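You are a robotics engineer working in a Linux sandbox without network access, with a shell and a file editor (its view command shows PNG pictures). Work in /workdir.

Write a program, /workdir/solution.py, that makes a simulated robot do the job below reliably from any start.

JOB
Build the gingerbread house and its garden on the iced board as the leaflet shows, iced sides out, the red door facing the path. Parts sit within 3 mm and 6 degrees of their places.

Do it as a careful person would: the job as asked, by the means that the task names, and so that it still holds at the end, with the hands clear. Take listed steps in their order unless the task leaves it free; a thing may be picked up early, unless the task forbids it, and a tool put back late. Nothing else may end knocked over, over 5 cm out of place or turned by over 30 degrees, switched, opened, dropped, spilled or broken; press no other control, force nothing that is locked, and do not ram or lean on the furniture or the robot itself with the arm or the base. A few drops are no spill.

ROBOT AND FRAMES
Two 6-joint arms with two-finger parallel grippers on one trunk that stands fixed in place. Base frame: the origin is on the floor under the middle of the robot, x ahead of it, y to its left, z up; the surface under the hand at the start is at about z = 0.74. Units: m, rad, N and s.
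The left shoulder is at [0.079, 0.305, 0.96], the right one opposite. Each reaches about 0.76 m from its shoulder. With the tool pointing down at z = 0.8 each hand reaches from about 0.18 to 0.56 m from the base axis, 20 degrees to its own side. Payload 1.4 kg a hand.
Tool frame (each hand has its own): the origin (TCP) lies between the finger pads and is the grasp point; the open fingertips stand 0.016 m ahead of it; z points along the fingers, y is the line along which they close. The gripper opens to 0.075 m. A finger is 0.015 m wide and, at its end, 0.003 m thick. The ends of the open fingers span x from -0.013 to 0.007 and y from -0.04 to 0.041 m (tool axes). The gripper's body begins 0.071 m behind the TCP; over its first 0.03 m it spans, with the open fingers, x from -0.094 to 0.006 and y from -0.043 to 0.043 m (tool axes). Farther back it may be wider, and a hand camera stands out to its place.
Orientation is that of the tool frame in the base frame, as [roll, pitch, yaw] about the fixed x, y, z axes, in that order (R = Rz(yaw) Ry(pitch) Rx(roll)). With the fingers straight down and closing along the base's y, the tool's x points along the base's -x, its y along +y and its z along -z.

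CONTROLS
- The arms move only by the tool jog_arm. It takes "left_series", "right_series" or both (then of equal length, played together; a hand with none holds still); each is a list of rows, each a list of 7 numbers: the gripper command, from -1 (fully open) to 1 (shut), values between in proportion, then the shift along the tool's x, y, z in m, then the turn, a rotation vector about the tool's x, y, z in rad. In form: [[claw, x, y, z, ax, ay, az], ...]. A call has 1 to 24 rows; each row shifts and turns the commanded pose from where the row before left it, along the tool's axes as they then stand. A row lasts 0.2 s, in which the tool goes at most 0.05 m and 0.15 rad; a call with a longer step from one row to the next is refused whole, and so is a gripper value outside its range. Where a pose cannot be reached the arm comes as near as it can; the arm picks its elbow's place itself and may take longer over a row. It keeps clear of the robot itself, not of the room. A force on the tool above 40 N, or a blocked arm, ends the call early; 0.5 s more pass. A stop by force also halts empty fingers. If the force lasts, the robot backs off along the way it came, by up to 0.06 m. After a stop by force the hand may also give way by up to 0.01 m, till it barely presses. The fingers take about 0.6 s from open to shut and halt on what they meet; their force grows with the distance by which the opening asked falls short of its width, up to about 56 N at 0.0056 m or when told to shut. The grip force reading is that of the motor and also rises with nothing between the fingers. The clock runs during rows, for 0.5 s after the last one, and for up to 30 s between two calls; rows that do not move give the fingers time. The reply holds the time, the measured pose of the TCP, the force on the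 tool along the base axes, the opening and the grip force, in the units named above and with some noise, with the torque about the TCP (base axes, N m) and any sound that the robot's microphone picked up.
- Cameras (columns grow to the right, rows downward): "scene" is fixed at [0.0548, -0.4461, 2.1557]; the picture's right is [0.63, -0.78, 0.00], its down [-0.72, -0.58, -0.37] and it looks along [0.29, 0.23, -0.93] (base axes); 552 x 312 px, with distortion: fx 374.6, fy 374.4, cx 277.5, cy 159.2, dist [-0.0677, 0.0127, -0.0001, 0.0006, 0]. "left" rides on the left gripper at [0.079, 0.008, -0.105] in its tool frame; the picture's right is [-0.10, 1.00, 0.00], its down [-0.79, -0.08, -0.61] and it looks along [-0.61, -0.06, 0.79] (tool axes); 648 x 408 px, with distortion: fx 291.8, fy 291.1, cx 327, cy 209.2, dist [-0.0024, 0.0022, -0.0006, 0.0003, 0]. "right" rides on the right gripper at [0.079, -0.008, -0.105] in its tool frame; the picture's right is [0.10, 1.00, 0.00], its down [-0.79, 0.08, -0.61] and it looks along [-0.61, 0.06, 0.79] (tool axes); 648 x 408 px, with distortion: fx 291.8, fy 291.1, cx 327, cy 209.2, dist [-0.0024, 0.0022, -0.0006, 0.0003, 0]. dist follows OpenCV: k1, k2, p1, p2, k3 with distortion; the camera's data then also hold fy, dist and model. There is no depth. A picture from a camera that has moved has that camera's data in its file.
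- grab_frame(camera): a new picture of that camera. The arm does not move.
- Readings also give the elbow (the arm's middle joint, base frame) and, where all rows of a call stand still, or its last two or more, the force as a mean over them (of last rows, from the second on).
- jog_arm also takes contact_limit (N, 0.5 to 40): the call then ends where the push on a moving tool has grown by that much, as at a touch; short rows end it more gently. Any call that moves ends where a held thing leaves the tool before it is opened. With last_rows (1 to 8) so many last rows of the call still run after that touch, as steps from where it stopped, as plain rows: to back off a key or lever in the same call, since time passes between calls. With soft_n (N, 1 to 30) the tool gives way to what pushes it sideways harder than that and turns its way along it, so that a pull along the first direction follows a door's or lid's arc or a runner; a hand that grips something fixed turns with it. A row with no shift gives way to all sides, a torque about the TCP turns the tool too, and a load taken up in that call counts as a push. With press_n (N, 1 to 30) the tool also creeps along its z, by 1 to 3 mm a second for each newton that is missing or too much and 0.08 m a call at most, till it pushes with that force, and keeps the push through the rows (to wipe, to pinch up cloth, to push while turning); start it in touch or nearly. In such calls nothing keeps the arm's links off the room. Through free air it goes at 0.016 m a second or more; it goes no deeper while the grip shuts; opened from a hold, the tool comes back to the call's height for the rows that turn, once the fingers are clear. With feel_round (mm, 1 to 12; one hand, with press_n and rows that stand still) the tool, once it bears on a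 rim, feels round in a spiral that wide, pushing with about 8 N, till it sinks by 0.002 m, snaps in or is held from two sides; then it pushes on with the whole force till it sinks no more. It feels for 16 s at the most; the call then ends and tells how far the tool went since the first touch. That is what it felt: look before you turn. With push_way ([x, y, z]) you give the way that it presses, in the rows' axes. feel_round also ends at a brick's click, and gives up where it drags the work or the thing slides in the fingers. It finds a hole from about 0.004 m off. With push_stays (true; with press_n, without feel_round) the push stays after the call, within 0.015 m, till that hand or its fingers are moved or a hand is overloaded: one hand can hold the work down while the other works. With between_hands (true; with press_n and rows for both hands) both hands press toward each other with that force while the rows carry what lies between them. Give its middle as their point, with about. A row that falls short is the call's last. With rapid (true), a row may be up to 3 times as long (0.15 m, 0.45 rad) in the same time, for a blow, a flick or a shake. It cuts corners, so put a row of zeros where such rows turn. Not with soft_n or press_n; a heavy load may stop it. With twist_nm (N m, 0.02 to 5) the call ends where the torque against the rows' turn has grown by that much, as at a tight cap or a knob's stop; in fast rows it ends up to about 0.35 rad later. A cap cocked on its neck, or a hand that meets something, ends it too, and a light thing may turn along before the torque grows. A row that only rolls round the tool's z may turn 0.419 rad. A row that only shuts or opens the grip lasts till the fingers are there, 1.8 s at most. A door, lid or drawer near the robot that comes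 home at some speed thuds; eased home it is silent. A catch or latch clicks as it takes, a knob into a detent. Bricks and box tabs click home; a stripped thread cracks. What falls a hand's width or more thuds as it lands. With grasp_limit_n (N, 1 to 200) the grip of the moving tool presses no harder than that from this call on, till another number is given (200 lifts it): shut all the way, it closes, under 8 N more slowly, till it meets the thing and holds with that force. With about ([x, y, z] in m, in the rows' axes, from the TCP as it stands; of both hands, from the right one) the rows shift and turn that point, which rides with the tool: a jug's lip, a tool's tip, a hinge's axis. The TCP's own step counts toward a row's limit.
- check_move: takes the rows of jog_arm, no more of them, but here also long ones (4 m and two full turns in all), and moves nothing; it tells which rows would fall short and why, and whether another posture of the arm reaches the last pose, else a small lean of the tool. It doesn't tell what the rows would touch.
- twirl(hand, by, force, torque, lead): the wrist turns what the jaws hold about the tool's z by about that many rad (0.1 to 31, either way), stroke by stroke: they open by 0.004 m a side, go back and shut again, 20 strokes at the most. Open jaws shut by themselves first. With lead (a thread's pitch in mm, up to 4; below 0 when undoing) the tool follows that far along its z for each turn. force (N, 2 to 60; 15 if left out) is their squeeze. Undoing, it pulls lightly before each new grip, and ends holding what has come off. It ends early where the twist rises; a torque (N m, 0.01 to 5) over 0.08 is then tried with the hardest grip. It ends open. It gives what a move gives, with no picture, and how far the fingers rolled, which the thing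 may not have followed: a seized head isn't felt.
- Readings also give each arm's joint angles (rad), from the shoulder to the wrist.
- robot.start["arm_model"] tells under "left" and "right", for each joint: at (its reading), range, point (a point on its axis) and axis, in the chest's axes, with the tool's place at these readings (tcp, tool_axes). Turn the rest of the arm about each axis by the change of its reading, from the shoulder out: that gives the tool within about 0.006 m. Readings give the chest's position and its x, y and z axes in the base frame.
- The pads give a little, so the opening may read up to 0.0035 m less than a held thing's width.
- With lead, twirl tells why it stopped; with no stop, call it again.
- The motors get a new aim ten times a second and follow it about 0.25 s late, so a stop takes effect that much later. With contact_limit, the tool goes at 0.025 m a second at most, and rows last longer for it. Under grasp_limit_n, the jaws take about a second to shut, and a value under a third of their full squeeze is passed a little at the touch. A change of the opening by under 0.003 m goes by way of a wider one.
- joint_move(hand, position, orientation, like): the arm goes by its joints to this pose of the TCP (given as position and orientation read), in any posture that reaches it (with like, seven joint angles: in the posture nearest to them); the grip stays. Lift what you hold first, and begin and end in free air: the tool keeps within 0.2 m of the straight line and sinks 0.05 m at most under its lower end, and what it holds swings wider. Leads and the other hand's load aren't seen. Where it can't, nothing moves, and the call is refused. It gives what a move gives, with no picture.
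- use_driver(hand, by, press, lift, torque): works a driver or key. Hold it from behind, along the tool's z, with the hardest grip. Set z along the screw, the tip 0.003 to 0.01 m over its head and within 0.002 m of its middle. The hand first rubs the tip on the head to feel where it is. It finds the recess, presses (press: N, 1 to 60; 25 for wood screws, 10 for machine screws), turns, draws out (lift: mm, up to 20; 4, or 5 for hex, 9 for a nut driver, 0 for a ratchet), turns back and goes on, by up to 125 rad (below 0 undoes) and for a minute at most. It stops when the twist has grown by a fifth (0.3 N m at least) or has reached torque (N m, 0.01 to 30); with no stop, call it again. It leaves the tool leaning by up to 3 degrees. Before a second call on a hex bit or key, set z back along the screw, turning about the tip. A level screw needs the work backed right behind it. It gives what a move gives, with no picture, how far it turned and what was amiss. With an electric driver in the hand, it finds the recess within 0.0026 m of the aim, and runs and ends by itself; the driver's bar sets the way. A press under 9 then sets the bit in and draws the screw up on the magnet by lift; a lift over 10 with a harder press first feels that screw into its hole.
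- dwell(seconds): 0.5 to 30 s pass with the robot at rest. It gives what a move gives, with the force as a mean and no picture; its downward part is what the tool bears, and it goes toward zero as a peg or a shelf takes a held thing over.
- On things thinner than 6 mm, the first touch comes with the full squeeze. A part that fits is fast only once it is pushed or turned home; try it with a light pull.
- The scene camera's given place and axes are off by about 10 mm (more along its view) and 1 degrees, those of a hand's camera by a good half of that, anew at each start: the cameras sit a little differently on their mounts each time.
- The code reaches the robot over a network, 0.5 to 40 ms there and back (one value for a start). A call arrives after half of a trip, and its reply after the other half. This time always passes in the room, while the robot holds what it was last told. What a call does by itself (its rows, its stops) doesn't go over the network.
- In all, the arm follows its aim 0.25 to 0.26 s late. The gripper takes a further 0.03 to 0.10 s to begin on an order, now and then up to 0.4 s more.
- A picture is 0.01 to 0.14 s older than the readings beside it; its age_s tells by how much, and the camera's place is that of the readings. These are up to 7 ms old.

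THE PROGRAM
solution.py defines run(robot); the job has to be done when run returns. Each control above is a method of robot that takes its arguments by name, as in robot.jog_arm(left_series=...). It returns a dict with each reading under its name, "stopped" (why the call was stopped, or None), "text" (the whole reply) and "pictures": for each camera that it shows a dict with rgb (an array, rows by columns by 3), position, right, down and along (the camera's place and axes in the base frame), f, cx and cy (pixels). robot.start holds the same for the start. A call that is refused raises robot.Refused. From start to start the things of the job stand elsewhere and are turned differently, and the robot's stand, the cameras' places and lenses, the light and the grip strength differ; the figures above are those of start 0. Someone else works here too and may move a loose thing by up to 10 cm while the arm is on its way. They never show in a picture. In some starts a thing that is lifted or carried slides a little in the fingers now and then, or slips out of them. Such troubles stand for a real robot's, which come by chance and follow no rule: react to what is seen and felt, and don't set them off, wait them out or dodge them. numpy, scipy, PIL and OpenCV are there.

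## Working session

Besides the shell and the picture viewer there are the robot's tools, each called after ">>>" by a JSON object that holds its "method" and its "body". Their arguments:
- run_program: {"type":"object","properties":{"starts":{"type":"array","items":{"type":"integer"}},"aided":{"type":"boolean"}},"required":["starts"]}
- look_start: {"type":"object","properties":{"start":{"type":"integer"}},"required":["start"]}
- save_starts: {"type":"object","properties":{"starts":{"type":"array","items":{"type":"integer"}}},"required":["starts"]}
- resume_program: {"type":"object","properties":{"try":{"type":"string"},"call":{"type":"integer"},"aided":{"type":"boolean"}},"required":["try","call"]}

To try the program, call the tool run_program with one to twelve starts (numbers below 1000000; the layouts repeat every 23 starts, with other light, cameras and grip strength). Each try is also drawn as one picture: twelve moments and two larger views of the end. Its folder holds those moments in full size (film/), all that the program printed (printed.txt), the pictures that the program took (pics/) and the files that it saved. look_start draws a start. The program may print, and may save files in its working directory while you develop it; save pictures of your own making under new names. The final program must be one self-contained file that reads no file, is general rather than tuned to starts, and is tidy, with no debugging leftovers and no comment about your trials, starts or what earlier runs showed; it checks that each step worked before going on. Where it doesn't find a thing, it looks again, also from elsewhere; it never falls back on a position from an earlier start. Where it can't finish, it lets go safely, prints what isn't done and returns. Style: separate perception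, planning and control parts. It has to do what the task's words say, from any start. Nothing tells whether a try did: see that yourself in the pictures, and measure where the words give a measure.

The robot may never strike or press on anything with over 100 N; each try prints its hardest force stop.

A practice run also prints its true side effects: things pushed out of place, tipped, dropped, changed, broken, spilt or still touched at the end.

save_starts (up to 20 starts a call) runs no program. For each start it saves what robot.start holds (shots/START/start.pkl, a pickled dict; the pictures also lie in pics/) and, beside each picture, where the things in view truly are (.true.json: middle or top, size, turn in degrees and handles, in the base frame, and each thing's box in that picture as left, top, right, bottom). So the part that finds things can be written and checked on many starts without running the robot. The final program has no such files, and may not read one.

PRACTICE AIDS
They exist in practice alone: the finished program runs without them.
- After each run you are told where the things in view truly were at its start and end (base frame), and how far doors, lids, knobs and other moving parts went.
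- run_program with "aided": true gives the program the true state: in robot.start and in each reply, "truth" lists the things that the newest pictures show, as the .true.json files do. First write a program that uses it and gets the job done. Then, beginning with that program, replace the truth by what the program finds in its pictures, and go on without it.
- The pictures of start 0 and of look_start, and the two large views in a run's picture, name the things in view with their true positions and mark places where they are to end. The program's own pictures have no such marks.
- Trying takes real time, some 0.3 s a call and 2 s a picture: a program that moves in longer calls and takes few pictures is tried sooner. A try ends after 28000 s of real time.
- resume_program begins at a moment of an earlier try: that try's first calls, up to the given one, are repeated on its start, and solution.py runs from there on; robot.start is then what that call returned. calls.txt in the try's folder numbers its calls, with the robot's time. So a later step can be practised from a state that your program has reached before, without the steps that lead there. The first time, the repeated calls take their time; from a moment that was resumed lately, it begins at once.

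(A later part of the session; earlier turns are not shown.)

```bash
cd /workdir && cat src/80_task.py
```

```text
# ============================================================================
# The task
# ============================================================================

PADS = np.array([(0, 0, 0.012), (0.007, 0, -0.02), (-0.03, 0, -0.02)])
NUDGED = np.array([0.002, 0.002, 0, 0, 0, 0.01])
SHOVED = np.array([0.012, 0.012, 0, 0, 0, 0.12])
TABLE_SPOTS = [np.array((x, y, TABLE_Z)) for x in (0.32, 0.55) for y in (-0.48, -0.24, 0, 0.24, 0.48)]
HOOK = np.array([0.02, 0, 0.052])
SHIFTED = 0.008  # a thing that is found this far off calls for a new plan
SETBACK = 2.5    # and so does a step that turns out this much costlier
PROBES = [0.0004 * np.sqrt(max(k - 2, 0)) * np.array([np.cos(2.4 * k), np.sin(2.4 * k)]) for k in range(18)]


class Seating:
    """How a held piece stands to the pose in which it is to be let go; in the axes of the support."""

    def __init__(self, arm, place, pose):
        self.arm, self.piece, self.place, self.pose = arm, arm.held, place, pose
        self.planned = pose @ inverse(arm.held.local)
        self.cameras = [arm]

    def tool(self, height, aside=0.0):
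        """The tool pose for this height along the way in; a round piece keeps the roll it has."""
        roll = offset(self.pose, self.planned @ self.piece.local)[3] if self.piece.name == "stick" else 0.0
        return (self.place.support.pose @ shifts(self.place.way * height + aside)
                @ self.pose @ turn(x=roll) @ inverse(self.piece.local))

    def misses(self):
        joints = JOINTS[self.piece.name]
        return apply(inverse(self.place.support.pose) @ self.piece.pose, joints) - apply(self.pose, joints)

    def height(self):
        return (self.misses() @ self.place.way).mean()

    def sideways(self):
        return self.misses().mean(axis=0) - self.place.way * self.height()

    def is_centred(self):
        """Whether the piece is true in those ways that its place does not see to."""
        if self.piece.name == "cane":
            return abs(offset(self.place.support.pose @ self.pose, self.piece.pose)[5]) < 2 * DEG
        return not self.place.loose or norm(self.sideways()) < 0.001

    def is_tipped(self):
        """Whether a fence has one end of its tenon in the slot and the other on the rim."""
        heights = self.misses() @ self.place.way
        return self.piece.name == "fence" and heights.min() < 0.006 and np.ptp(heights) > 0.004


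class Builder:
    def __init__(self, robot):
        self.start = robot.start
        self.world = World(robot.start)
        self.eyes = Eyes(robot, self.world)
        self.planner = Planner(self.world)
        self.drives = {}
        for arm in self.world.arms:
            self.drives[arm] = Drive(robot, self.world, arm, self.drives)
        self.poor_posts = []
        self.doubts = 0  # how often in a row the piece in the hand was not made out
        self.attempts = collections.Counter()
        self.origins = {rack: np.eye(4) for rack in self.world.racks}  # where it stood, in its own frame

    # Getting about

    def go(self, arm, *postures):
        """Take the arm to the first of these postures that it has a way to; the other one makes way if it must."""
        world, other = self.world, self.world.other(arm)
        in_the_way = arm.boxes(postures[0]).gap(other.boxes(), 0.07) < 0.07 and not other.held
        path = None if in_the_way else find_path(world, arm, postures[0])
        if path is None:
            self.drives[other].travel(find_path(world, other, REST) or [])
            paths = (find_path(world, arm, posture, gap) for gap in (0.003, 0.001) for posture in postures)
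            path = next(filter(None, paths), None)
        if path is None:
            raise Stuck("no free way for the %s arm" % arm.name)
        self.drives[arm].travel(path)

    def tour(self, spot, distance, arms=None):
        """Yield one view of a spot after another, each from somewhere else."""
        world = self.world
        for arm in arms or sorted(world.arms, key=lambda arm: -arm.side * spot[1]):
            for posture in overviews(world, arm, spot, distance) if arm.held is None else ():
                with contextlib.suppress(Stuck):
                    self.go(arm, posture)
                    if arm.opening < 0.06:
                        self.drives[arm].jaws(FULL_OPENING)
                    yield self.eyes.view(arm)

    # Finding things

    def survey(self):
        """Find the board, the racks and the leaflet, and learn how the arms err."""
        world, eyes = self.world, self.eyes
        overhead = View(self.start["pictures"]["scene"], world.overhead, [])
        for body in [world.board] + world.racks + [world.leaflet]:
            eyes.find(overhead, body)
        for arm in world.arms:
            for view in itertools.chain([arm.sight], self.tour(np.array((0.35, 0.3 * arm.side, TABLE_Z)), 0.3, [arm])):
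                if eyes.calibrate(arm, view):
                    break
        for arm in world.arms[::-1]:
            self.locate(world.board, [arm])
            for rack in world.racks:
                if rack in world.unknown or rack.pose[1, 3] * arm.side > 0:
                    self.locate(rack)
            self.go(arm, REST)
        if world.leaflet in world.unknown:
            eyes.find(eyes.view(), world.leaflet)

    def locate(self, body, arms=None):
        """Measure the board or a rack with a hand's camera; if it is not there, search for it."""
        world, eyes, members = self.world, self.eyes, self.world.on(body)
        if body not in world.unknown:
            for view in itertools.islice(self.tour(body.middle, 0.3, arms), 2):
                if eyes.match([view], members, members, ROUGH, 0.6, 80) or eyes.find(view, body):
                    return
        for arm in world.arms:
            self.go(arm, REST)
        spots = [(0.5, y, TABLE_Z) for y in (0, 0.33, -0.33)]
        if eyes.find(eyes.view(), body):
            spots.insert(0, body.middle)
        for spot in spots:
            for view in itertools.islice(self.tour(np.array(spot), 0.33), 2):
                if eyes.find(view, body):
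                    return
        raise Stuck("the %s is nowhere to be seen" % body.name)

    def relocate(self, rack):
        """Measure a rack that has been moved."""
        self.world.belief.loosen(rack, SHOVED)
        for piece in self.world.on(rack)[1:]:
            self.world.rattle(piece)
        self.locate(rack)

    def search(self, piece):
        """Find a piece that has fallen or been moved."""
        world, eyes = self.world, self.eyes
        below = np.r_[piece.middle[:2], TABLE_Z]
        for spot in [below] + sorted(TABLE_SPOTS, key=lambda spot: norm(spot - below))[:5]:
            earlier = []
            for view in itertools.islice(self.tour(spot, 0.26), 4 if spot is below else 2):
                standing_ = [body for body in world.things() if body is not world.leaflet]
                eyes.match([view], standing_, standing_, NORMAL)
                eyes.review([view])
                if earlier and eyes.find_stray([view] + earlier[:2], piece, spot):
                    return self.inspect()
                earlier.insert(0, eyes.kept(view))
        raise Stuck("the %s is nowhere to be seen" % piece.name)

    def sees(self, arm, body, stages, share=0.42):
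        """Measure a thing that is to be handled, along with what it stands on and what else stands there."""
        world, support = self.world, body.parent or body
        members = world.on(support)
        if support in world.racks:
            world.belief.loosen(support, NUDGED)
        return self.eyes.match([self.eyes.view(arm)], members, members, stages, share)

    def watch(self, arm, others, tools):
        """Post the free hand where it sees the arm's piece at the last of these tool poses."""
        world, piece, watcher = self.world, arm.held, self.world.other(arm)
        keep_out = Boxes.join([arm.boxes()] + [arm.boxes(arm.solve(tool)) for tool in tools])
        spots = np.array([*JOINTS[piece.name]] + [HOOK] * (piece.name == "cane"))
        with arm.supposed(arm.solve(tools[-1])):
            postures = viewpoint(world, watcher, piece, others, spots, keep_out,
                                 0.1 * sharpness(world, arm, piece, others), self.poor_posts)
        for posture in postures[:8]:
            path = find_path(world, watcher, posture)
            if path is not None:
                self.drives[watcher].travel(path)
                if watcher.opening < 0.06:
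                    self.drives[watcher].jaws(FULL_OPENING)
                return [arm, watcher]
        return [arm]

    def track(self, piece, cameras, others, stages, possible=()):
        return self.eyes.track([self.eyes.view(arm) for arm in cameras], piece, others, stages, possible)

    def confirm(self, piece, cameras, others):
        """Make sure how a piece sits in the fingers after it was carried, however far it may have slid."""
        holds = np.linalg.inv(self.planner.grasps[piece.name].poses)
        possible = piece.parent.pose @ holds[holds[:, 1, :3] @ piece.local[1, :3] > 0.9]
        self.doubts = 0 if self.track(piece, cameras, others, NORMAL, possible) else self.doubts + 1
        if self.doubts:
            raise Stuck("the %s cannot be made out in the fingers" % piece.name)

    # Taking and passing

    def close_in(self, arm, body, grasp, look):
        """From the stand-off, bring the open fingers round a thing."""
        drive, limit = self.drives[arm], 0.0028 if body.name == "stick" else 0.004
        if not look(NORMAL):
            raise Stuck("the %s hand does not see the %s" % (arm.name, body.name))
        drive.settle(body.pose @ grasp.poses @ shift(z=-STAND_OFF), PADS, 0.002, 2)
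        drive.glide(body.pose @ grasp.poses @ shift(z=-0.003))
        if not look(FINE) or drive.settle(body.pose @ grasp.poses, PADS, 0.0012, 6) > limit:
            drive.draw_back()
            raise Stuck("the %s hand does not get round the %s" % (arm.name, body.name))

    def reach_for(self, arm, body, grasp):
        """Bring the open fingers round a thing where it stands; returns False if it is found to have moved."""
        world, drive, support = self.world, self.drives[arm], body.parent or body
        planned = body.pose @ grasp.poses
        self.go(arm, look_out(world, arm, planned @ shift(z=-STAND_OFF), support))
        drive.prepare(grasp.openings)
        if body in world.pieces:
            world.rattle(body)
        if not self.sees(arm, body, NORMAL, 0.58) and support in world.racks:
            self.relocate(support)
            drive.prepare(grasp.openings)
        if misfit(planned, body.pose @ grasp.poses, PADS) > SHIFTED:
            return False
        self.go(arm, arm.solve(body.pose @ grasp.poses @ shift(z=-STAND_OFF)))
        self.close_in(arm, body, grasp, lambda stages: self.sees(arm, body, stages))
        return True

    def grip(self, arm, piece, grasp):
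        """Close the fingers, which centres the piece between them."""
        drive = self.drives[arm]
        if not drive.pinch(grasp.widths, piece.name in CANDY):
            drive.jaws(grasp.openings)
            self.world.jostle(piece, IN_HAND, arm.tool.pose)
            drive.draw_back()
            raise Stuck("the %s hand missed the %s" % (arm.name, piece.name))
        aside = offset(grasp.poses, inverse(piece.pose) @ arm.tool.pose) * (1, 0, 1, 0, 1, 0)
        piece.parent, piece.local = arm.tool, inverse(grasp.poses @ nudge(aside))
        arm.held, arm.width = piece, float(grasp.widths)
        self.world.jostle(piece, IN_HAND, arm.tool.pose)

    def let_go(self, arm):
        drive, arm.held = self.drives[arm], None
        drive.jaws(opening_to_leave(self.world, arm))
        drive.draw_back()

    def set_down(self, arm):
        """Leave a piece on the table, for want of a better place."""
        self.go(arm, *resting_spots(self.world, arm), arm.joints)
        piece, self.doubts = arm.held, 0
        piece.attach(None)
        try:
            self.let_go(arm)
        finally:
            self.world.lose(piece)

    def take(self, arm, piece, grasp):
        """Draw a piece out of where it stands; if it sticks, leave it there for another try."""
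        world, drive, way_out = self.world, self.drives[arm], self.planner.way_out(piece)
        if not self.reach_for(arm, piece, grasp):
            return
        support, world.stands[piece], gripped = piece.parent, piece.pose, arm.tool.pose
        self.grip(arm, piece, grasp)
        if drive.push(shifts(way_out * 0.015 / norm(way_out)) @ gripped, 0.007) < 0.7:
            drive.glide(gripped, pace=0.004, free=False)
            piece.attach(support)
            piece.put(world.stands[piece])
            self.let_go(arm)
            raise Stuck("the %s sticks" % piece.name)
        lifted = shifts(way_out) @ gripped
        drive.glide(lifted, pace=0.006, free=False)
        drive.settle(lifted, PADS, 0.006, 2)
        world.strays.discard(piece)

    def hand_over(self, giver, grasp):
        piece, taker = giver.held, self.world.other(giver)
        fingers = taker.fingers + giver.fingers
        postures = self.planner.meeting(giver, grasp)
        if not postures:
            raise Stuck("the hands cannot meet")
        self.go(giver, postures[0])
        planned = present_grasp(giver)
        self.confirm(piece, self.watch(giver, giver.fingers, [giver.tool.pose])[-1:], fingers)

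        def still_fits():
            return (self.planner.passing_cost(giver, present_grasp(giver), grasp)
                    < self.planner.passing_cost(giver, planned, grasp) + SETBACK)

        def look(stages):
            return (self.track(piece, [taker, giver], fingers, stages) or stages is FINE) and still_fits()

        if not still_fits():
            return
        self.drives[taker].prepare(grasp.openings)
        self.go(taker, taker.solve(piece.pose @ grasp.poses @ shift(z=-STAND_OFF - 0.01)))
        self.close_in(taker, piece, grasp, look)
        self.grip(taker, piece, grasp)
        self.let_go(giver)

    # Sliding the racks

    def shove(self, rack, goal):
        """Slide a rack over the table with open fingers, and note where it belongs."""
        world, (cost, arm, hold) = self.world, self.planner.shove(rack, goal)
        self.attempts[rack] += 1
        if not np.isfinite(cost):
            raise Stuck("no way to slide the %s" % rack.name)
        move = offset(rack.pose, goal)
        if not self.reach_for(arm, rack, hold):
            return
        drive, start = self.drives[arm], rack.pose
        touch = until_touch(start @ hold.poses, arm.opening, np.sign(move[1]) * start[:3, 1],
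                            Boxes.join([body.boxes() for body in world.on(rack)]))
        drive.glide(touch, pace=0.004)
        rack.move(move * drive.push(start @ nudge(move) @ inverse(start) @ touch, 0.012))
        drive.glide(rack.pose @ hold.poses, pace=0.004, free=False)
        drive.draw_back()
        self.relocate(rack)
        self.origins[rack] = inverse(rack.pose) @ start @ self.origins[rack]

    def draw_near(self, pieces):
        """Draw a rack nearer if none of these pieces is within easy reach; tell whether it was tried."""
        rack = pieces[0].parent
        if rack in self.world.racks and self.attempts[rack] < 3 and min(map(self.planner.reach_cost, pieces)) > 1.5:
            goal = self.planner.nearer_pose(rack)
            if goal is not None:
                self.shove(rack, goal)
                return True
        return False

    def displaced(self, rack):
        move = offset(np.eye(4), self.origins[rack])
        return norm(move[:3]) > 0.025 or norm(move[3:]) > 15 * DEG

    # Putting in place

    def post_watch(self, seating, *heights):
        tools = [seating.tool(0) @ shift(z=-STAND_OFF)] + [seating.tool(height) for height in heights]
        seating.cameras = self.watch(seating.arm, self.world.on(seating.place.support), tools)

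    def measure(self, seating):
        if seating.place.kind in HOUSE:
            self.world.sway()
        self.track(seating.piece, seating.cameras, self.world.on(seating.place.support), FINE)

    def insert(self, arm, place):
        """Put the held piece in its place, unless it turns out to sit too badly in the fingers."""
        world, drive = self.world, self.drives[arm]
        costs, poses = self.planner.leaves(arm, arm.held, place, present_grasp(arm), GRACE)
        seating = Seating(arm, place, poses[0])

        def still_fits():
            return self.planner.leaves(arm, arm.held, place, present_grasp(arm), GRACE)[0][0] <= costs[0] + SETBACK

        hovers = np.array([seating.tool(place.depth + gap) for gap in (0.04, 0.03, 0.02, 0.012)])
        if misfit(arm.tool.pose, hovers[-1], PADS) > 0.03:
            hovers = arm.solve(hovers)
            merits = np.minimum(margin(hovers), 0.05) + np.minimum(arm.boxes(hovers).gap(world.obstacles()), 0.005)
            self.go(arm, *hovers[np.argsort(-merits, kind="stable")])
        self.post_watch(seating, 0, place.mouth)
        self.confirm(arm.held, seating.cameras, world.on(place.support))
        if not still_fits():
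            return
        drive.glide(seating.tool(seating.height()), seating.tool(place.mouth + HOVER + 0.002), pace=0.006)
        self.measure(seating)
        if self.lower(seating, still_fits):
            self.centre(seating)
            return self.release(seating)
        self.back_out(seating, place.depth + 2 * HOVER - seating.height())
        if still_fits():
            raise Stuck("the %s does not go in" % place.name)

    def lower(self, seating, still_fits):
        """Try the piece lightly, again and again, until it sinks in; tell whether it did."""
        place, drive = seating.place, self.drives[seating.arm]
        aside, blocks, stalls = np.zeros(3), 0, 0
        while blocks < len(PROBES) and still_fits():
            level = seating.height()
            probe = (PROBES[blocks] + (0, self.world.swayed(place))) @ [np.cross((0, 1, 0), place.way), (0, 1, 0)]
            aim = max(min(level, place.mouth + 0.004) - 0.011, 0.0 if place.drop else -0.003)
            drive.glide(seating.tool(level, aside + probe), seating.tool(aim, aside + probe), pace=0.004, free=False)
            if not 0.003 < seating.height() < aim + 0.0045:
                self.measure(seating)
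            if seating.is_tipped():
                self.ease_in(seating)
            stalls += aim + 0.0045 < seating.height() < 0.0016 + place.slack
            if seating.height() < 0.0016 + 0.0001 * blocks + 0.2 * place.drop or stalls > 1:
                return True
            if seating.height() > aim + 0.0045:
                blocks += 1
                aside = np.clip(aside - 0.5 * (seating.sideways() - probe), -0.003, 0.003)
                self.back_out(seating, HOVER)
            else:
                aside = 0 * aside
        return not place.lean and seating.height() < 0.0035

    def ease_in(self, seating):
        """Slide a tipped piece towards its lower end, so that the other one drops in when it is let go."""
        piece, place, along = seating.piece, seating.place, seating.piece.pose[:3, 0]
        self.drives[seating.arm].glide(shifts(-0.003 * np.sign(along[2]) * along) @ seating.arm.tool.pose,
                                       pace=0.002, free=False)
        piece.put(place.support.pose @ place.pose)

    def back_out(self, seating, by):
        way = seating.place.support.pose[:3, :3] @ seating.place.way
        self.drives[seating.arm].glide(shifts(0.004 * way) @ seating.arm.tool.pose,
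                                       seating.tool(seating.height() + by), pace=0.007)

    def centre(self, seating):
        """Bring a piece that has room to shift or to turn to the middle of its place."""
        drive = self.drives[seating.arm]
        for step in range(5):
            if seating.is_centred():
                break
            if step:
                drive.press_on(seating.tool(seating.height()))
            else:
                drive.glide(seating.tool(0), pace=0.003, free=False)
            self.measure(seating)

    def release(self, seating):
        piece, place = seating.piece, seating.place.upright
        sunk = -place.way * (place.drop + seating.height()) * bool(place.drop)
        piece.attach(place.support)
        piece.local, place.piece = shifts(sunk) @ piece.local, piece
        self.world.jostle(piece, 2 * SEATED)
        self.planner.daring = 0.0
        self.let_go(seating.arm)
        if place.support is self.world.board:
            self.check(place, seating.cameras)

    def stand_up(self, place):
        """Push a leaning gable upright with the fingertips, so that it drops into its slot."""
        piece, (cost, arm, hold, goal) = place.piece, self.planner.prod(place)
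        if np.isfinite(cost) and self.reach_for(arm, piece, hold):
            drive = self.drives[arm]
            drive.glide(goal, pace=0.003, free=False)
            drive.settle(goal, PADS[:1], 0.0015, 2)
            drive.draw_back()
            piece.local = place.pose
            self.world.jostle(piece, 2 * SEATED + TIPPED)
            self.inspect()

    def adjust(self, place):
        """Set a piece true that is down in its place, without lifting it."""
        world, piece = self.world, place.piece
        arm, grasps = min(((arm, self.planner.takes(arm, piece, np.zeros(3), GRACE)) for arm in world.arms),
                          key=lambda choice: choice[1].costs.min())
        grasp = grasps[grasps.costs.argmin()]
        if grasp.costs < 12 and self.reach_for(arm, piece, grasp):
            self.grip(arm, piece, grasp)
            poses, held = place.poses(), inverse(place.support.pose) @ piece.pose
            seating = Seating(arm, place, poses[np.abs(poses - held).sum(axis=(1, 2)).argmin()])
            try:
                self.post_watch(seating, 0)
                self.measure(seating)
                self.drives[arm].glide(seating.tool(0), pace=0.003, free=False)
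                self.measure(seating)
                self.centre(seating)
            finally:
                self.release(seating)

    # Checking

    def is_crooked(self, place):
        return (place.piece is not None and self.attempts[place] < 3
                and not place.holds(place.piece, 0.0025 if place.loose or place.kind == "cane" else 0.003))

    def check(self, place, cameras):
        """Look at a piece that was just let go, and at everything if something seems amiss."""
        shares = self.eyes.review([self.eyes.view(arm) for arm in cameras])
        if place.piece not in shares or min(shares.values()) < 0.4 or any(map(self.is_crooked, self.world.places)):
            self.inspect()

    def inspect(self):
        """Look the work over from both sides, and free each place whose piece is not in it."""
        world, best = self.world, {}
        for arm in world.arms:
            for view in itertools.islice(self.tour(world.board.middle + (0, 0, 0.04), 0.24, [arm]), 1):
                for piece, share in self.eyes.review([view]).items():
                    best[piece] = max(best.get(piece, 0), share)
            self.go(arm, REST)
        for piece, share in best.items():
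            if share < 0.35:
                world.lose(piece)
            else:
                world.claim(piece)

    # The order of things

    def free_pieces(self, place):
        """The pieces that could fill a place; strays come first."""
        world = self.world
        placed = [other.piece for other in world.places]
        free = [piece for piece in world.pieces if piece.name == place.kind and piece not in placed]
        return [piece for piece in free if piece in world.strays or piece.parent not in world.racks] or free

    def plan(self, place):
        """The cheapest route for a piece to this place; one that is held too badly for any goes back to its rack."""
        world, planner = self.world, self.planner
        for arm in world.arms:
            if arm.held:
                starts = [(arm, present_grasp(arm))]
                route = planner.route(arm.held, place, starts)
                return route if np.isfinite(route.cost) else planner.route(arm.held, world.homes[arm.held], starts)
        return min((planner.route(piece, place, planner.first_holds(piece)) for piece in self.free_pieces(place)),
                   key=lambda route: route.cost)

    def advance(self, place):
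        """Do the next thing that brings a piece nearer to this place."""
        if not self.held() and self.draw_near(self.free_pieces(place)):
            return
        route, grasp = self.plan(place), None
        try:
            if not np.isfinite(route.cost):
                self.planner.daring = min(self.planner.daring + GRACE / 2, 1.5 * GRACE)
                raise Stuck("no way to bring the %s to its place" % place.name)
            arm, grasp = route.holds[0]
            if arm.held is None:
                self.take(arm, route.piece, grasp)
            elif len(route.holds) > 1:
                grasp = route.holds[1][1]
                self.hand_over(arm, grasp)
            else:
                self.insert(arm, route.place)
        except Stuck:
            if grasp is not None:
                self.planner.shun(route.piece, grasp)
            if route.piece in self.world.strays and not self.held():
                self.world.lose(route.piece)
            raise

    def recover(self):
        """After a mishap, settle which hand holds what; the free one is to watch from elsewhere."""
        world = self.world
        for arm in world.arms:
            if np.abs(self.drives[arm].lag()).max() > 0.05:
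                self.drives[arm].regain()
            piece, other = arm.held, world.other(arm)
            if arm.has_dropped():
                arm.held = None
                if other.held is piece:
                    piece.attach(other.tool)
                else:
                    world.lose(piece)
        for arm in world.arms:
            if arm.held and arm.held.parent is not arm.tool:
                self.let_go(arm)
            elif arm.held and self.doubts > 2:
                self.set_down(arm)
            elif arm.held:
                self.poor_posts.append(world.other(arm).camera.pose[:3, 3])

    def held(self):
        return next((arm.held for arm in self.world.arms if arm.held), None)

    def next_place(self):
        """The first place, in the leaflet's order, that there is work to do for."""
        held = self.held()
        return next((place for place in self.world.places if (
            place.piece is None and place.kind == held.name if held else
            place.piece is None or self.is_crooked(place))), None)

    def step(self, place):
        """Do the next thing for a place; with none left, look whether all is well."""
        world = self.world
        missing = sorted((body for body in world.unknown if body is not world.leaflet),
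                         key=lambda body: body in world.pieces)
        if missing:
            (self.search if missing[0] in world.pieces else self.locate)(missing[0])
        elif place is None:
            self.inspect()
            return self.next_place() is None
        elif place.piece is None:
            self.advance(place)
        else:
            self.attempts[place] += 1
            (self.stand_up if place.props(place.piece) else self.adjust)(place)
        return False

    def build(self):
        mishaps = collections.Counter()
        with contextlib.suppress(Stuck):
            self.survey()
        for _ in range(150):
            place = self.next_place()
            try:
                if self.step(place):
                    return
            except Stuck as mishap:
                print("Trying again: %s." % mishap)
                mishaps[place] += 1
                with contextlib.suppress(Stuck):
                    self.recover()
                if mishaps[place] > 7:
                    return

    def tidy_up(self):
        """Put back what is still in a hand and the racks that were drawn near, and take both hands clear."""
        for _ in range(8):
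            with contextlib.suppress(Stuck):
                self.recover()
                if self.held():
                    self.advance(self.world.homes[self.held()])
                for rack in self.world.racks:
                    if not self.held() and self.displaced(rack):
                        self.shove(rack, rack.pose @ self.origins[rack])
        for arm in self.world.arms:
            with contextlib.suppress(Stuck):
                if arm.held:
                    self.set_down(arm)
                self.go(arm, REST)

    def undone(self):
        return [place.name for place in self.world.places if place.piece is None or not place.holds(place.piece)]


def run(robot):
    builder = Builder(robot)
    builder.build()
    builder.tidy_up()
    undone = builder.undone()
    print("Not done: %s." % ", ".join(undone) if undone else "The house and its garden are built.")
```

```bash
cd /workdir && cat src/70_motion.py && cat src/60_plan.py
```

```text
# ============================================================================
# Control: moving soft arms with friction in their joints
# ============================================================================

FRICTION = np.array([0.005, 0.014, 0.009, 0.0095, 0.008, 0.007])  # lag of each joint, rad
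GENTLE, UNLIMITED = 8.0, 200.0  # limits on the squeeze, N
STRAIN = 0.055  # a tool that lags by this much pushes with some 10 N


def in_rows(start, goals):
    """Poses that lead through the goals in steps short enough for a row."""
    poses = [start]
    for goal in goals:
        step = offset(poses[-1], goal)
        poses += list(between(poses[-1], goal, int(max(norm(step[:3]) / 0.045, norm(step[3:]) / 0.14)) + 1))
    return poses[1:]


class Drive:
    """Moves one arm. Joints lag their command by their friction, which it makes up for."""

    def __init__(self, robot, world, arm, drives):
        self.robot, self.world, self.arm, self.drives = robot, world, arm, drives
        self.command = arm.read_pose(arm.joints)
        self.grip = float(1 - 2 * min(arm.opening / FULL_OPENING, 1))
        self.droop = np.zeros(6)
        self.limit = UNLIMITED

    def send(self, postures, grip=None, **options):
        """Command the postures, one a row, and then a row in which only the grip may change."""
        grip = self.grip if grip is None else grip
        poses = in_rows(self.command, self.arm.read_pose(postures))
        poses.append(poses[-1])
        while poses:
            poses = self.play(poses[:24], grip, options) + poses[24:]

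    def play(self, poses, grip, options):
        """One call; returns the poses that remain if a merely light hold has ended it early."""
        rows = [[self.grip] + offset(a, b).tolist() for a, b in zip([self.command] + poses, poses)]
        rows[-1][0] = grip
        try:
            reply = self.robot.jog_arm(**{self.arm.name + "_series": rows}, **options)
        except self.robot.Refused as refusal:
            raise Stuck("the %s arm would not move: %s" % (self.arm.name, refusal))
        self.grip = grip
        for arm in self.world.arms:
            arm.take_reading(reply)
        self.command, cut_short = poses[-1], "out of reach" in reply["text"]
        for drive in self.drives.values() if reply["stopped"] or cut_short else ():
            drive.regain()
        if any(arm.has_dropped() for arm in self.world.arms):
            raise Stuck("a piece has slipped out of the fingers")
        if cut_short:
            raise Stuck("the %s arm cannot get there" % self.arm.name)
        if not reply["stopped"]:
            return []
        if "held thing" not in reply["stopped"]:
            raise Stuck("the %s arm was stopped: %s" % (self.arm.name, reply["stopped"]))
        nearest = np.argmin([norm(offset(self.command, pose) * np.repeat((1, 0.2), 3)) for pose in poses])
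        return in_rows(self.command, poses[nearest:])

    def regain(self):
        """Set the command anew to where the arm is, after a call that may have left it elsewhere."""
        arm = self.arm
        self.command = arm.read_pose(arm.joints)
        with contextlib.suppress(self.robot.Refused):
            arm.take_reading(self.robot.joint_move(
                hand=arm.name, position=self.command[:3, 3].tolist(), like=arm.angles,
                orientation=Rotation.from_matrix(self.command[:3, :3]).as_euler("xyz").tolist()))

    def lag(self):
        return self.arm.read_joints(self.command) - self.arm.joints - self.droop

    def learn(self, change):
        """After a free move, what lag is not friction is droop; a stretched arm lags for other reasons."""
        moved = (np.abs(change) > 0.012) & (self.arm.joints[2] > 0.7)
        self.droop += 0.25 * moved * np.clip(self.lag() - FRICTION * np.sign(change), -0.012, 0.012)

    def leg(self, a, b, obstacles):
        """Postures for the rows from a to b: slow near things, and towards both ends."""
        line = joint_line(a, b, 0.02)
        done = np.abs(line - a).max(axis=1)
        pace = np.minimum(np.interp(self.arm.boxes(line).gap(obstacles), (0.005, 0.035), (0.025, 0.09)),
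                          0.025 + 0.7 * np.minimum(done, done[-1] - done))
        rows = np.r_[0, np.cumsum(2 * np.diff(done) / (pace[1:] + pace[:-1]))]
        shares = np.interp(np.linspace(0, rows[-1], int(rows[-1]) + 2)[1:], rows, np.linspace(0, 1, len(line)))
        return a + np.outer(shares, b - a) + self.droop + FRICTION * np.clip((b - a) / 0.003, -1, 1)

    def travel(self, path):
        """Go through postures in the free air."""
        obstacles = self.world.around(self.arm)
        legs = [(a, b) for a, b in zip([self.arm.joints] + path, path) if np.abs(b - a).max() > 0.002]
        if legs:
            self.send(np.concatenate([self.leg(a, b, obstacles) for a, b in legs]))
            self.learn(legs[-1][1] - legs[-1][0])

    def glide(self, *goals, pace=0.012, free=True, load=0.0):
        """Move the true tool straight through poses nearby, by the pace in each row."""
        arm, poses, ways = self.arm, [self.arm.tool.pose], []
        for goal in goals:
            step = offset(poses[-1], goal)
            count = int(max(norm(step[:3]), 0.2 * norm(step[3:])) / pace) + 1
            poses += list(between(poses[-1], goal, count))
            ways += [count] * count
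        changes = arm.solve(np.array(poses))
        ways = np.clip(np.diff(changes, axis=0) * np.array(ways)[:, None] / 0.0015, -1, 1)
        backlash = arm.flaws.values[12:] * np.abs(ways) * (np.sign(ways) - arm.slack_side)
        before, rest = arm.joints, arm.joints + self.droop + load
        self.send(rest + np.r_[0.8 * FRICTION * ways[:1], changes[1:] - changes[0] + backlash + FRICTION * ways])
        if free and len(goals) == 1:
            self.learn(arm.joints - before)

    def settle(self, goal, spots, tolerance, tries=4):
        """Glide until spots on the tool are where the goal puts them; returns by how much they miss.

        A stretched arm tends to overshoot, so less is asked with each try."""
        for attempt in range(tries):
            if misfit(self.arm.tool.pose, goal, spots) < tolerance * (1 + 0.3 * attempt):
                break
            self.glide(goal)
        return misfit(self.arm.tool.pose, goal, spots)

    def draw_back(self):
        self.glide(self.arm.tool.pose @ shift(z=-STAND_OFF), pace=0.008, free=False)

    def jaws(self, width, limit=None):
        """The jaws shake the joints loose, so the arm is first relieved of what it still lags."""
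        options = {} if limit in (None, self.limit) else {"grasp_limit_n": limit}
        self.limit = limit or self.limit
        self.send([self.arm.joints + 0.5 * self.droop], float(np.clip(1 - 2 * width / FULL_OPENING, -1, 1)), **options)

    def prepare(self, width):
        """The jaws step by whole millimetres from where they stand, so they start from shut."""
        self.jaws(0.0, UNLIMITED)
        self.jaws(width)

    def pinch(self, width, firmly):
        """Biscuits shatter under a firm squeeze: on their faces, ask for just a little less than the width,
        and across their edges have the force limited."""
        if firmly or width < 0.014:
            self.jaws((width / MM // 2 * 2 + 0.4 - 2 * firmly) * MM)
        else:
            self.jaws(0.0, GENTLE)
        return self.arm.grips(width)

    def push(self, goal, stride):
        """Glide in strides against a load that the joints give way to; returns the share of the way made."""
        arm, start = self.arm, self.arm.tool.pose
        move, done = offset(start, goal), 0.0
        length = norm(move[:3])
        for _ in range(int(length / stride) + 10):
            if done > length - 0.002 or norm(offset(arm.read_pose(arm.joints), self.command)[:3]) > STRAIN:
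                break
            self.press_on(start @ nudge(move * min((done + stride) / length, 1)))
            done = offset(start, arm.tool.pose)[:3] @ move[:3] / length
        return done / length

    def press_on(self, goal):
        """Glide on, keeping up the force that the joints already bear beyond their friction."""
        lag = self.lag()
        self.glide(goal, pace=0.004, free=False, load=lag - np.clip(lag, -FRICTION, FRICTION))


# ============================================================================
# Planning: grasps, handovers, paths and points of view
# ============================================================================

STAND_OFF = 0.045     # a grasp is approached from this far back along the fingers
SPARE = 0.014         # by this much the fingers open wider than what they take
LEEWAY = 0.007        # and by this much when they let go
LIFT = 0.025          # a piece is drawn this far out of its rack
MEETING_POINTS = [(0.35, 0, 0.88), (0.3, 0, 0.9), (0.33, 0.1, 0.89), (0.33, -0.1, 0.89), (0.36, 0, 0.93),
                  (0.3, 0, 0.96), (0.4, 0, 1.0), (0.35, 0.1, 0.96), (0.35, -0.1, 0.96)]
GRACE = 0.002         # a plan keeps this much room in reserve for the grasp to turn out differently
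HOVER = 0.006         # the gap over its place at which a piece is lined up


class Grasps:
    """Tool poses in a piece's frame, with the widths gripped, a cost for each and the openings to come with."""

    def __init__(self, poses, widths, costs, openings=None):
        self.poses, self.widths, self.costs = map(np.asarray, (poses, widths, costs))
        self.openings = np.minimum(self.widths + SPARE if openings is None else openings, FULL_OPENING)

    def __getitem__(self, index):
        return Grasps(self.poses[index], self.widths[index], self.costs[index], self.openings[index])

    def __add__(self, other):
        return Grasps(np.r_[self.poses, other.poses], np.r_[self.widths, other.widths],
                      np.r_[self.costs, other.costs], np.r_[self.openings, other.openings])

    def __len__(self):
        return len(self.costs)

    def plus(self, costs):
        return Grasps(self.poses, self.widths, self.costs + costs, self.openings)

    def likeness(self, pose):
        apart = (self.poses - pose)[:, :3, 1:] / (1, 0.4, 0.02)
        return np.exp(-np.sum(apart ** 2, axis=(1, 2)))

    def best(self, count):
        """The cheapest ones, thinned out so that they differ."""
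        rank, chosen = self.costs.copy(), []
        while len(chosen) < count and np.isfinite(rank).any():
            chosen.append(rank.argmin())
            rank += self.likeness(self.poses[chosen[-1]])
            rank[chosen[-1]] = np.inf
        return self[np.array(chosen, int)]


def present_grasp(arm):
    return Grasps([inverse(arm.held.local)], [arm.width], [0.0])


def both_ways(tip, closing, along, width, cost):
    """The two tool poses that put the fingertips at a point, given in millimetres."""
    return [(frame((tip - 14.5 * along) * MM, np.c_[np.cross(y, along), y, along]), width * MM, cost)
            for y in (closing, -closing)]


def pinches(shape, slack):
    """Grasps on a biscuit's two faces, from every side; best within some slack of its middle."""
    mask = np.zeros((500, 500), np.uint8)
    cv2.fillPoly(mask, [np.rint(loop + 250).astype(np.int32) for loop in shape.loops], 1)
    z, x = np.argwhere(mask).mean(axis=0) - 250
    middle, grasps = np.array([x, 0, z]), []

    def inside(points):
        return mask[tuple(np.rint(points[..., [2, 0]].T + 250).astype(int))]

    for angle, aside in itertools.product(np.arange(0, 360, 15) * DEG, range(-63, 64, 7)):
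        along = np.array([np.sin(angle), 0, -np.cos(angle)])
        side = np.cross((0, 1, 0), along)
        line = middle + aside * side + np.outer(np.arange(-90, 90), along)
        hits = inside(line)
        for depth in (9.5, 15, 22, 30) if hits.any() else ():
            tip = line[hits.argmax()] + depth * along
            pad = tip + np.array([a * side - b * along for a in range(-6, 7, 2) for b in range(1, 20, 2)])
            cover, after_slide = inside(pad).mean(), inside(pad + (0, 0, 15)).mean()
            if cover > 0.35 and inside(tip - 2 * along):
                cost = (5 * (1 - cover) ** 2 + 4 * (1 - after_slide) ** 4
                        + norm((tip - 8 * along - middle) / (slack, 60, 60)) ** 2)
                grasps += both_ways(tip, np.array([0.0, 1, 0]), along, THICK, cost)
    return grasps


def clasps(centre, closing, depth, cost):
    """Grasps across a cane at one spot, from all round the level line of closing."""
    ways = [rot(angle * DEG * np.array(closing)) @ (0, 0, 1) for angle in range(0, 360, 15)]
    return [grasp for along in ways for grasp in both_ways(centre + depth * along, np.array(closing), along, 7.7, cost)]


def on_tiptoe(tilt):
    """The tool pose, tilted by so many degrees, that has the leading corner of the fingertips at the origin."""
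    return turn(y=-tilt * DEG) @ at(-7 * np.sign(tilt) - 1.5, 0, -14.5)


def nips():
    """Grasps across the stick, with the fingertips a little past its axis."""
    return [(turn(x=roll * DEG) @ at(x, 0, past, yaw) @ on_tiptoe(tilt),
             10.8 * MM, (x / 36) ** 2 + 2.5 / past + (tilt / 90) ** 2)
            for x, roll, yaw, tilt, past in itertools.product(
                (-30, -15, 0, 15, 30), range(0, 360, 15), (0, 180), range(-45, 76, 15), (2, 4, 6.5))]


def grasp_set(kind):
    """The grasps for everyday use; biscuits are safest taken by their faces."""
    shape, grasps = SHAPES[kind], []
    if kind == "cane":
        for z, angle in itertools.product((12, 26, 40), np.arange(0, 180, 22.5) * DEG):
            grasps += clasps((0, 0, z), (np.sin(angle), np.cos(angle), 0.0), 9, 1.3)
        grasps += clasps((6, 0, 58), (0.0, 1.0, 0.0), 12, 0.2)
    grasps = grasps or (nips() if kind == "stick" else pinches(shape, 15 if kind == "fence" else 60))
    grasps = Grasps(*zip(*grasps))
    return grasps[hand_boxes(grasps.poses, grasps.openings).gap(shape.boxes) > 0.0015]


def with_edge_holds(kind, grasps):
    """These grasps, and those across the edges of a piece that lies flat, with the fingertips just off the ground."""
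    for x, z, width, direction, tight in SPANS[kind]:
        span = at(x, 0, z) @ turn(y=-direction * DEG) @ turn(x=90 * DEG) @ turn(z=90 * DEG)
        opening = width * MM + (LEEWAY if tight else SPARE)
        holds = Grasps(*zip(*[
            (span @ turn(y=face * DEG) @ at(0, 0, 2.0, yaw) @ at(aside + 6 * np.sign(tilt) - tilt / 7.5, 0)
             @ on_tiptoe(tilt), width * MM, 1 + (tilt / 35) ** 2 + (aside / 4) ** 2, opening)
            for face, yaw, tilt, aside in itertools.product((0, 180), (0, 180), range(-30, 46, 15), range(-4, 5, 2))]))
        gaps = hand_boxes(holds.poses, holds.openings).gap(SHAPES[kind].boxes)
        grasps += holds.plus(penalty(gaps, 0.0, 0.002))[gaps > 0.0005]
    return grasps


def edge_pushes():
    """Tool poses, in a rack's frame, with both fingertips before its near side."""
    return Grasps(*zip(*[
        push for y, pitch in itertools.product((-88, -94), np.array((15, 22, 30)) * DEG) for push in both_ways(
            np.array([0, y, -9.0]), np.array([1.0, 0, 0]), np.array([0, np.sin(pitch), -np.cos(pitch)]), 46, 1 - pitch)]))


def until_touch(tool, opening, way, boxes):
    """The tool pose, shifted along a way, at which the fingers come up against these boxes."""
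    tools = shifts(np.outer(np.arange(0, 0.03, 0.0005), way)) @ tool
    clear = finger_boxes(tools, opening).gap(boxes) > 0
    return tools[np.argmax(clear[:-1] & ~clear[1:])]


def prods(shape, way):
    """Tool poses, in a gable's frame, with the fingertips before the face that is to be pushed this way."""
    choices = []
    for yaw, pitch in itertools.product(range(-45, 46, 15), np.array((35, 50, 65)) * DEG):
        axes = rot((0, 0, yaw * DEG))
        along = axes @ (way * np.sin(pitch) - (0, 0, np.cos(pitch)))
        choices += [(shifts(-HOVER * way) @ until_touch(pose, SPARE, way, shape.boxes), width, cost)
                    for pose, width, cost in both_ways((0, 0, 68) - 25 * way, axes[:, 0], along, 0, (yaw / 45) ** 2)]
    choices = Grasps(*zip(*choices))
    return choices[hand_boxes(choices.poses, SPARE).gap(shape.boxes) > 0.8 * HOVER]


def penalty(value, least, ample):
    """A cost that is small for an ample value, and grows without bound towards the least."""
    return np.where(value > least, ((ample - least) / np.maximum(value - least, 1e-9)) ** 1.5 / 4, np.inf)


def height_cost(poses):
    """Brittle things are best carried low."""
    return 15 * np.maximum(poses[..., 2, 3] - 0.89, 0)


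def posture_cost(arm, tools, grace=0.0):
    return penalty(margin(arm.solve(tools)) + 10 * grace, 0.0, 0.2)


def station_cost(arm, piece, grasps, spare, rise, obstacles, grace=0.0):
    """The cost of taking or leaving a piece at a pose, by each grasp."""
    tools = piece @ grasps.poses
    above = rise * (1 + 0.025 / max(norm(rise), 0.001))
    stops = np.stack([tools, tools @ shift(z=-STAND_OFF), shifts(rise) @ tools, tools, shifts(above) @ tools])
    costs = posture_cost(arm, stops[:3], grace).max(axis=0)
    able = np.flatnonzero(costs < 20)
    costs[costs >= 20] = np.inf
    if len(able):
        openings = np.minimum(np.add.outer((spare, spare, 0, 0, 0), grasps.widths[able]), FULL_OPENING)
        gaps = arm.boxes(arm.solve(stops[:, able]), openings, load=False).gap(obstacles, 0.015)
        costs[able] += penalty(gaps.min(axis=0) + grace, 0.0, 0.006)
    return costs


def meeting_cost(first, second, grace=0.0):
    """For each pair of grasps, the cost of two hands holding one piece by them."""
    def room(tools, openings):
        return Boxes.join([hand_boxes(tools, openings), WAKE.boxes.at(tools)])

    costs = np.empty((len(first), len(second)))
    for i, (pose, opening) in enumerate(zip(first.poses, first.openings)):
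        gaps = room(inverse(pose) @ second.poses, second.openings).gap(room(np.eye(4), opening), 0.025)
        costs[i] = penalty(gaps + grace, 0.003, 0.016)
    return costs


class Route:
    """How a piece gets to its place: the hands in turn, each with its grasp."""

    def __init__(self, piece, place, cost=np.inf, holds=()):
        self.piece, self.place, self.cost, self.holds = piece, place, cost, holds


class Planner:
    HANDOVER = 4.0
    LEANING = 60.0
    STOPOVER = 3.0

    def __init__(self, world):
        self.world = world
        self.daring = 0.0  # by this much a plan may go nearer to things, where there is no other
        self.grasps = {kind: grasp_set(kind) for kind in SHAPES}
        self.stray_grasps = {kind: with_edge_holds(kind, grasps) for kind, grasps in self.grasps.items()}

    def shun(self, piece, grasp):
        """Make grasps like one that failed less likely to be chosen."""
        for sets in (self.grasps, self.stray_grasps):
            sets[piece.name] = sets[piece.name].plus(2 * sets[piece.name].likeness(grasp.poses))

    def way_out(self, piece):
        """The shift that frees a piece from where it is."""
        for place in self.world.places:
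            if piece.name == place.kind and norm(place.miss(piece)) < 0.015:
                return self.world.board.pose[:3, :3] @ place.way * max(place.depth + HOVER, LIFT)
        return np.array([0, 0, LIFT])

    def takes(self, arm, piece, rise, grace=0.0):
        """The piece's grasps, with the cost of taking it from where it is."""
        world, grasps, pose = self.world, self.grasps[piece.name], piece.pose
        if piece in world.strays:
            grasps, bedded = self.stray_grasps[piece.name], world.bedded(piece.shape, pose[None])[0]
            pose = bedded if abs(bedded[2, 3] - pose[2, 3]) < 0.005 else pose
        return grasps.plus(station_cost(arm, pose, grasps, SPARE, rise, world.obstacles([piece]), grace + self.daring))

    def leaves(self, arm, piece, place, grasps, grace=0.0):
        """For each grasp, the cost of putting a piece in its place, and the pose it then has."""
        support, obstacles = place.support.pose, self.world.obstacles([piece])
        rise = support[:3, :3] @ place.way * (place.depth + HOVER)
        poses, raised = place.poses(), support @ shifts(place.way * min(place.slack, 2 * grace))
        costs = np.array([station_cost(arm, raised @ pose, grasps, LEEWAY, rise, obstacles, grace + self.daring)
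                          for pose in poses])
        return costs.min(axis=0) + self.LEANING * place.lean, poses[costs.argmin(axis=0)]

    def meeting_poses(self, piece, middle):
        """Poses of the piece in the free air before the board."""
        return shifts(middle) @ TURNINGS @ shifts(-piece.shape.middle)

    def handover_costs(self, piece, giver, given, taken):
        """For each pair of grasps, the cost of passing the piece from one to the other."""
        poses = self.meeting_poses(piece, (0.36, 0, 0.93))[:, None]
        giving = posture_cost(giver, poses @ given.poses).astype(np.float32)
        taking = posture_cost(self.world.other(giver), poses @ taken.poses).astype(np.float32)
        postures = np.array([(column[:, None] + taking).min(axis=0) for column in giving.T])
        return self.HANDOVER + postures + meeting_cost(given, taken)

    def passing_cost(self, giver, given, grasp):
        """The cost of the other hand's coming to this grasp, with the giver standing as it does."""
        tools = giver.tool.pose @ inverse(given.poses[0]) @ grasp.poses @ np.array([np.eye(4), shift(z=-STAND_OFF)])
        return (meeting_cost(given, grasp[None], GRACE)[0, 0]
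                + posture_cost(self.world.other(giver), tools, GRACE).max())

    def first_holds(self, piece):
        return [(arm, self.takes(arm, piece, self.way_out(piece))) for arm in self.world.arms]

    def route(self, piece, place, starts):
        """The cheapest route from any of the first holds, given as arms with their grasps.

        A cane may first be stood in a hole turned another way, and be taken up again from there."""
        world, grasps, places = self.world, self.grasps[piece.name], place.ways_in()
        routes = [self.direct(piece, way, starts) for way in places]
        if place.support is world.board and place.kind == "cane" and routes[0].cost > self.STOPOVER:
            routes += [self.stopover(piece, place, starts, hole.turned(yaw * DEG)) for hole in world.places
                       if hole.kind == "cane" and hole.piece is None for yaw in (-50, -90, -130)]
        for count, way, (arm, first) in itertools.product((1, 2, 3), places, starts):
            least = min(*(route.cost for route in routes), 200) - count * (self.HANDOVER + 1) - first.costs.min()
            if least > 0:
                last = grasps.plus(self.leaves(world.other(arm) if count % 2 else arm, piece, way, grasps)[0])
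                if last.costs.min() < least:
                    stages = [first.best(60)] + [grasps.best(120)] * (count - 1) + [last.best(60)]
                    routes.append(self.relay(piece, way, arm, stages))
        return min(routes, key=lambda route: route.cost)

    def direct(self, piece, place, starts):
        """The cheapest route in one hand."""
        routes = [Route(piece, place)]
        for arm, first in starts:
            first = first[np.isfinite(first.costs)]
            if len(first):
                costs = first.costs + self.leaves(arm, piece, place, first, GRACE if arm.held else 0.0)[0]
                routes.append(Route(piece, place, costs.min(), [(arm, first[costs.argmin()])]))
        return min(routes, key=lambda route: route.cost)

    def stopover(self, piece, place, starts, stop):
        """The route to a stop on the way, at the cost of going on from there too."""
        route = self.direct(piece, stop, starts)
        with piece.supposed(place.support.pose @ route.place.pose):
            route.cost += self.STOPOVER + self.direct(piece, place, self.first_holds(piece)).cost
        return route

    def relay(self, piece, place, arm, stages):
        """The cheapest chain of grasps, one from each stage, with the hands taking turns."""
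        if not all(map(len, stages)):
            return Route(piece, place)
        costs, chains = stages[0].costs, [[(arm, grasp)] for grasp in stages[0]]
        for given, taken in zip(stages, stages[1:]):
            totals = costs[:, None] + self.handover_costs(piece, arm, given, taken) + taken.costs
            arm, costs = self.world.other(arm), totals.min(axis=0)
            chains = [chains[i] + [(arm, grasp)] for i, grasp in zip(totals.argmin(axis=0), taken)]
        return Route(piece, place, costs.min(), chains[costs.argmin()])

    def meeting(self, giver, grasp):
        """The giver's postures for passing its piece on to this grasp, best first."""
        piece, taker = giver.held, self.world.other(giver)
        poses = np.concatenate([self.meeting_poses(piece, middle) for middle in MEETING_POINTS])
        giving, taking = poses @ inverse(piece.local), poses @ grasp.poses
        back = shift(z=-STAND_OFF)
        stops = [(giver, giving), (giver, giving @ back), (taker, taking), (taker, taking @ back)]
        costs = sum(posture_cost(arm, tools) for arm, tools in stops)
        costs += 0.1 * sum(np.abs(arm.solve(tools) - REST).sum(axis=1) for arm, tools in stops[::2])
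        costs += height_cost(poses @ shifts(piece.shape.middle))
        cheapest = np.argsort(costs.reshape(len(MEETING_POINTS), -1), axis=1)[:, :10]
        obstacles, choices = self.world.obstacles(), []
        for index in (cheapest.T + len(TURNINGS) * np.arange(len(MEETING_POINTS))).ravel():
            if np.isfinite(costs[index]):
                gives, takes = giver.solve(giving[index]), taker.solve(taking[index])
                room = min(arm.boxes(arm.solve(tools[index])).gap(obstacles) for arm, tools in stops)
                apart = min(giver.link_boxes(gives).gap(taker.boxes(takes)),
                            taker.link_boxes(takes).gap(giver.boxes(gives)))
                choices.append((costs[index] + penalty(min(room, apart), 0.015, 0.03), index))
        return [giver.solve(giving[index]) for cost, index in sorted(choices) if np.isfinite(cost)]

    def prod(self, place):
        """The hand and the tool pose, in its frame, that push a leaning gable upright; and where the tool ends."""
        world, piece, way = self.world, place.piece, place.pose[1, :3]
        holds, obstacles = prods(piece.shape, way), world.obstacles([piece])
        upright = place.support.pose @ place.pose @ shifts(HOVER * way)
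        costs = np.array([holds.costs + sum(station_cost(arm, pose, holds, SPARE, np.zeros(3), obstacles)
                                            for pose in (piece.pose, upright)) for arm in world.arms])
        hand, index = np.unravel_index(costs.argmin(), costs.shape)
        return costs.min(), world.arms[hand], holds[index], upright @ holds.poses[index]

    def reach_cost(self, piece):
        return min(grasps.costs.min() for _, grasps in self.first_holds(piece))

    def nearer_pose(self, rack):
        """Where a rack is best drawn to for its pieces to be within reach; None if it had better stay."""
        world = self.world
        others = Boxes.join([body.boxes() for body in world.things() if not body.rides_on(rack)])

        def cost(pose):
            with rack.supposed(pose):
                return sum(min(self.reach_cost(piece), 8) for piece in world.on(rack)[1:])

        best, least, room = None, cost(rack.pose) - 0.5, rack.boxes().gap(others, 0.025)
        for distance, aside in itertools.product((0.03, 0.05, 0.07, 0.09, 0.11), (-0.35, 0, 0.35)):
            pose = rack.pose @ shift(aside * distance, -distance)
            if rack.shape.boxes.at(pose).gap(others) >= room and cost(pose) + 12 * distance < least:
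                best, least = pose, cost(pose) + 12 * distance
        return best

    def shove(self, rack, goal):
        """The hand and the tool pose, in the rack's frame, that slide it to a goal.

        It is pushed by its near side, and drawn by open fingers low round one of its biscuits."""
        world, move = self.world, offset(rack.pose, goal)[:3]
        options = [(edge_pushes(), [])] if move[1] > 0 else []
        for piece in world.on(rack)[1:] if move[1] < 0 else ():
            grasps = self.grasps[piece.name]
            poses = piece.local @ grasps.poses
            tips = poses[:, :3] @ (0, 0, 0.0145, 1)
            costs = tips[:, 2] / 0.02 + np.abs(np.cross(tips, move)[:, 2]) / norm(move) / 0.02
            options += [(Grasps(poses, grasps.widths, costs), [piece])] * (
                piece.name not in CANDY and piece not in world.strays)
        choices = []
        for arm, (holds, between_fingers) in itertools.product(world.arms, options):
            for pose in (rack.pose, goal):
                with rack.supposed(pose):
                    holds = holds.plus(station_cost(arm, pose, holds, SPARE, np.zeros(3),
                                                    world.obstacles(between_fingers)))
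            choices.append((holds.costs.min(), arm, holds[holds.costs.argmin()]))
        return min(choices, key=lambda choice: choice[0], default=(np.inf, None, None))
```

```bash
cd /workdir && cat dev/calls.py; python3 dev/calls.py 059_start14 340 351 | cut -c1-330; python3 dev/calls.py 059_start16 232 242 | cut -c1-330
```

```text
"""calls.py RUN c0 c1 : per call, commanded and measured shift of the tool (mm), force, opening"""
import sys,pickle,zlib,glob,numpy as np
from scipy.spatial.transform import Rotation as Ro
L=pickle.loads(zlib.decompress(open(sorted(glob.glob('/workdir/runs/%s*'%sys.argv[1]))[0]+'/log.pkl','rb').read()))
c0,c1=int(sys.argv[2]),int(sys.argv[3]);prev=L['start'];cmd={};I=lambda v:' '.join('%d'%round(x) for x in v)
for h in('left','right'): cmd[h]=(np.array(prev[h+'_position']),Ro.from_euler('xyz',prev[h+'_orientation']))
for i,(n,kw,k) in enumerate(L['log']):
    c=i+1+L['call0']
    if n=='joint_move':
        cmd[kw['hand']]=(np.array(kw['position']),Ro.from_euler('xyz',kw['orientation']))
        if c0<=c<=c1: print(c,'SYNC',I(np.array(kw['position'])*1e3),'->',I(np.array(k[kw['hand']+'_position'])*1e3))
        prev=k;continue
    if n!='jog_arm':
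        if c0<=c<=c1: print(c,'pic',kw['camera'][0],end='; ')
        continue
    h='left' if 'left_series' in kw else 'right';p,R=cmd[h]
    for r in kw[h+'_series']: p=p+R.apply(r[1:4]);R=R*Ro.from_rotvec(r[4:])
    m=np.array(k[h+'_position']);cmd[h]=(m,Ro.from_euler('xyz',k[h+'_orientation'])) if k['stopped'] else (p,R)
    if c0<=c<=c1: print(c,h[0],'n%d'%len(kw[h+'_series']),'at',I(m*1e3),'by',I((m-prev[h+'_position'])*1e3),'lag',I((p-m)*1e3),'F',I(k[h+'_force']),'w%.1f/%.1f'%(k[h+'_grip_width']*1e3,k[h+'_finger_force']))
    prev=k
340 l n2 at 466 -3 871 by 0 0 0 lag 0 0 -1 F 0 0 0 w0.0/42.1
341 l n2 at 466 -3 871 by 1 0 0 lag 0 0 -1 F 1 1 0 w24.2/0.1
342 pic l; 343 l n6 at 485 -24 811 by 19 -22 -60 lag 3 -2 -4 F -2 1 0 w24.2/0.1
344 pic l; 345 l n3 at 488 -21 811 by 3 4 0 lag 2 3 -5 F -3 2 0 w24.2/0.1
346 l n6 at 488 -53 782 by 0 -32 -30 lag 2 -2 -5 F 0 -1 -1 w24.2/0.0
347 pic l; 348 l n3 at 488 -56 782 by 0 -3 0 lag 1 -2 -6 F -1 0 1 w24.2/0.2
349 l n2 at 494 -55 794 by 6 1 12 lag -5 0 -13 F 2 0 0 w1.0/0.1
350 SYNC 494 -55 794 -> 494 -54 794
351 SYNC 272 -365 1124 -> 272 -365 1124
232 l n2 at 326 -100 806 by 0 1 0 lag 0 0 0 F 0 0 0 w63.7/0.0
233 pic l; 234 l n2 at 325 -98 806 by -2 2 -1 lag -2 1 -3 F -1 0 0 w63.7/0.0
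235 pic l; 236 l n6 at 323 -112 765 by -2 -13 -41 lag 0 -2 -5 F 0 2 1 w63.7/0.0
237 pic l; 238 l n3 at 324 -112 764 by 1 -1 -1 lag 0 1 -1 F 0 0 0 w63.7/0.1
239 l n3 at 324 -111 761 by 1 2 -3 lag -3 3 -8 F -1 1 1 w63.7/0.1
240 l n2 at 327 -116 771 by 3 -5 10 lag -3 6 -10 F -1 0 1 w39.4/0.1
241 SYNC 327 -116 771 -> 326 -114 769
242 SYNC 275 -367 1125 -> 275 -367 1125
```

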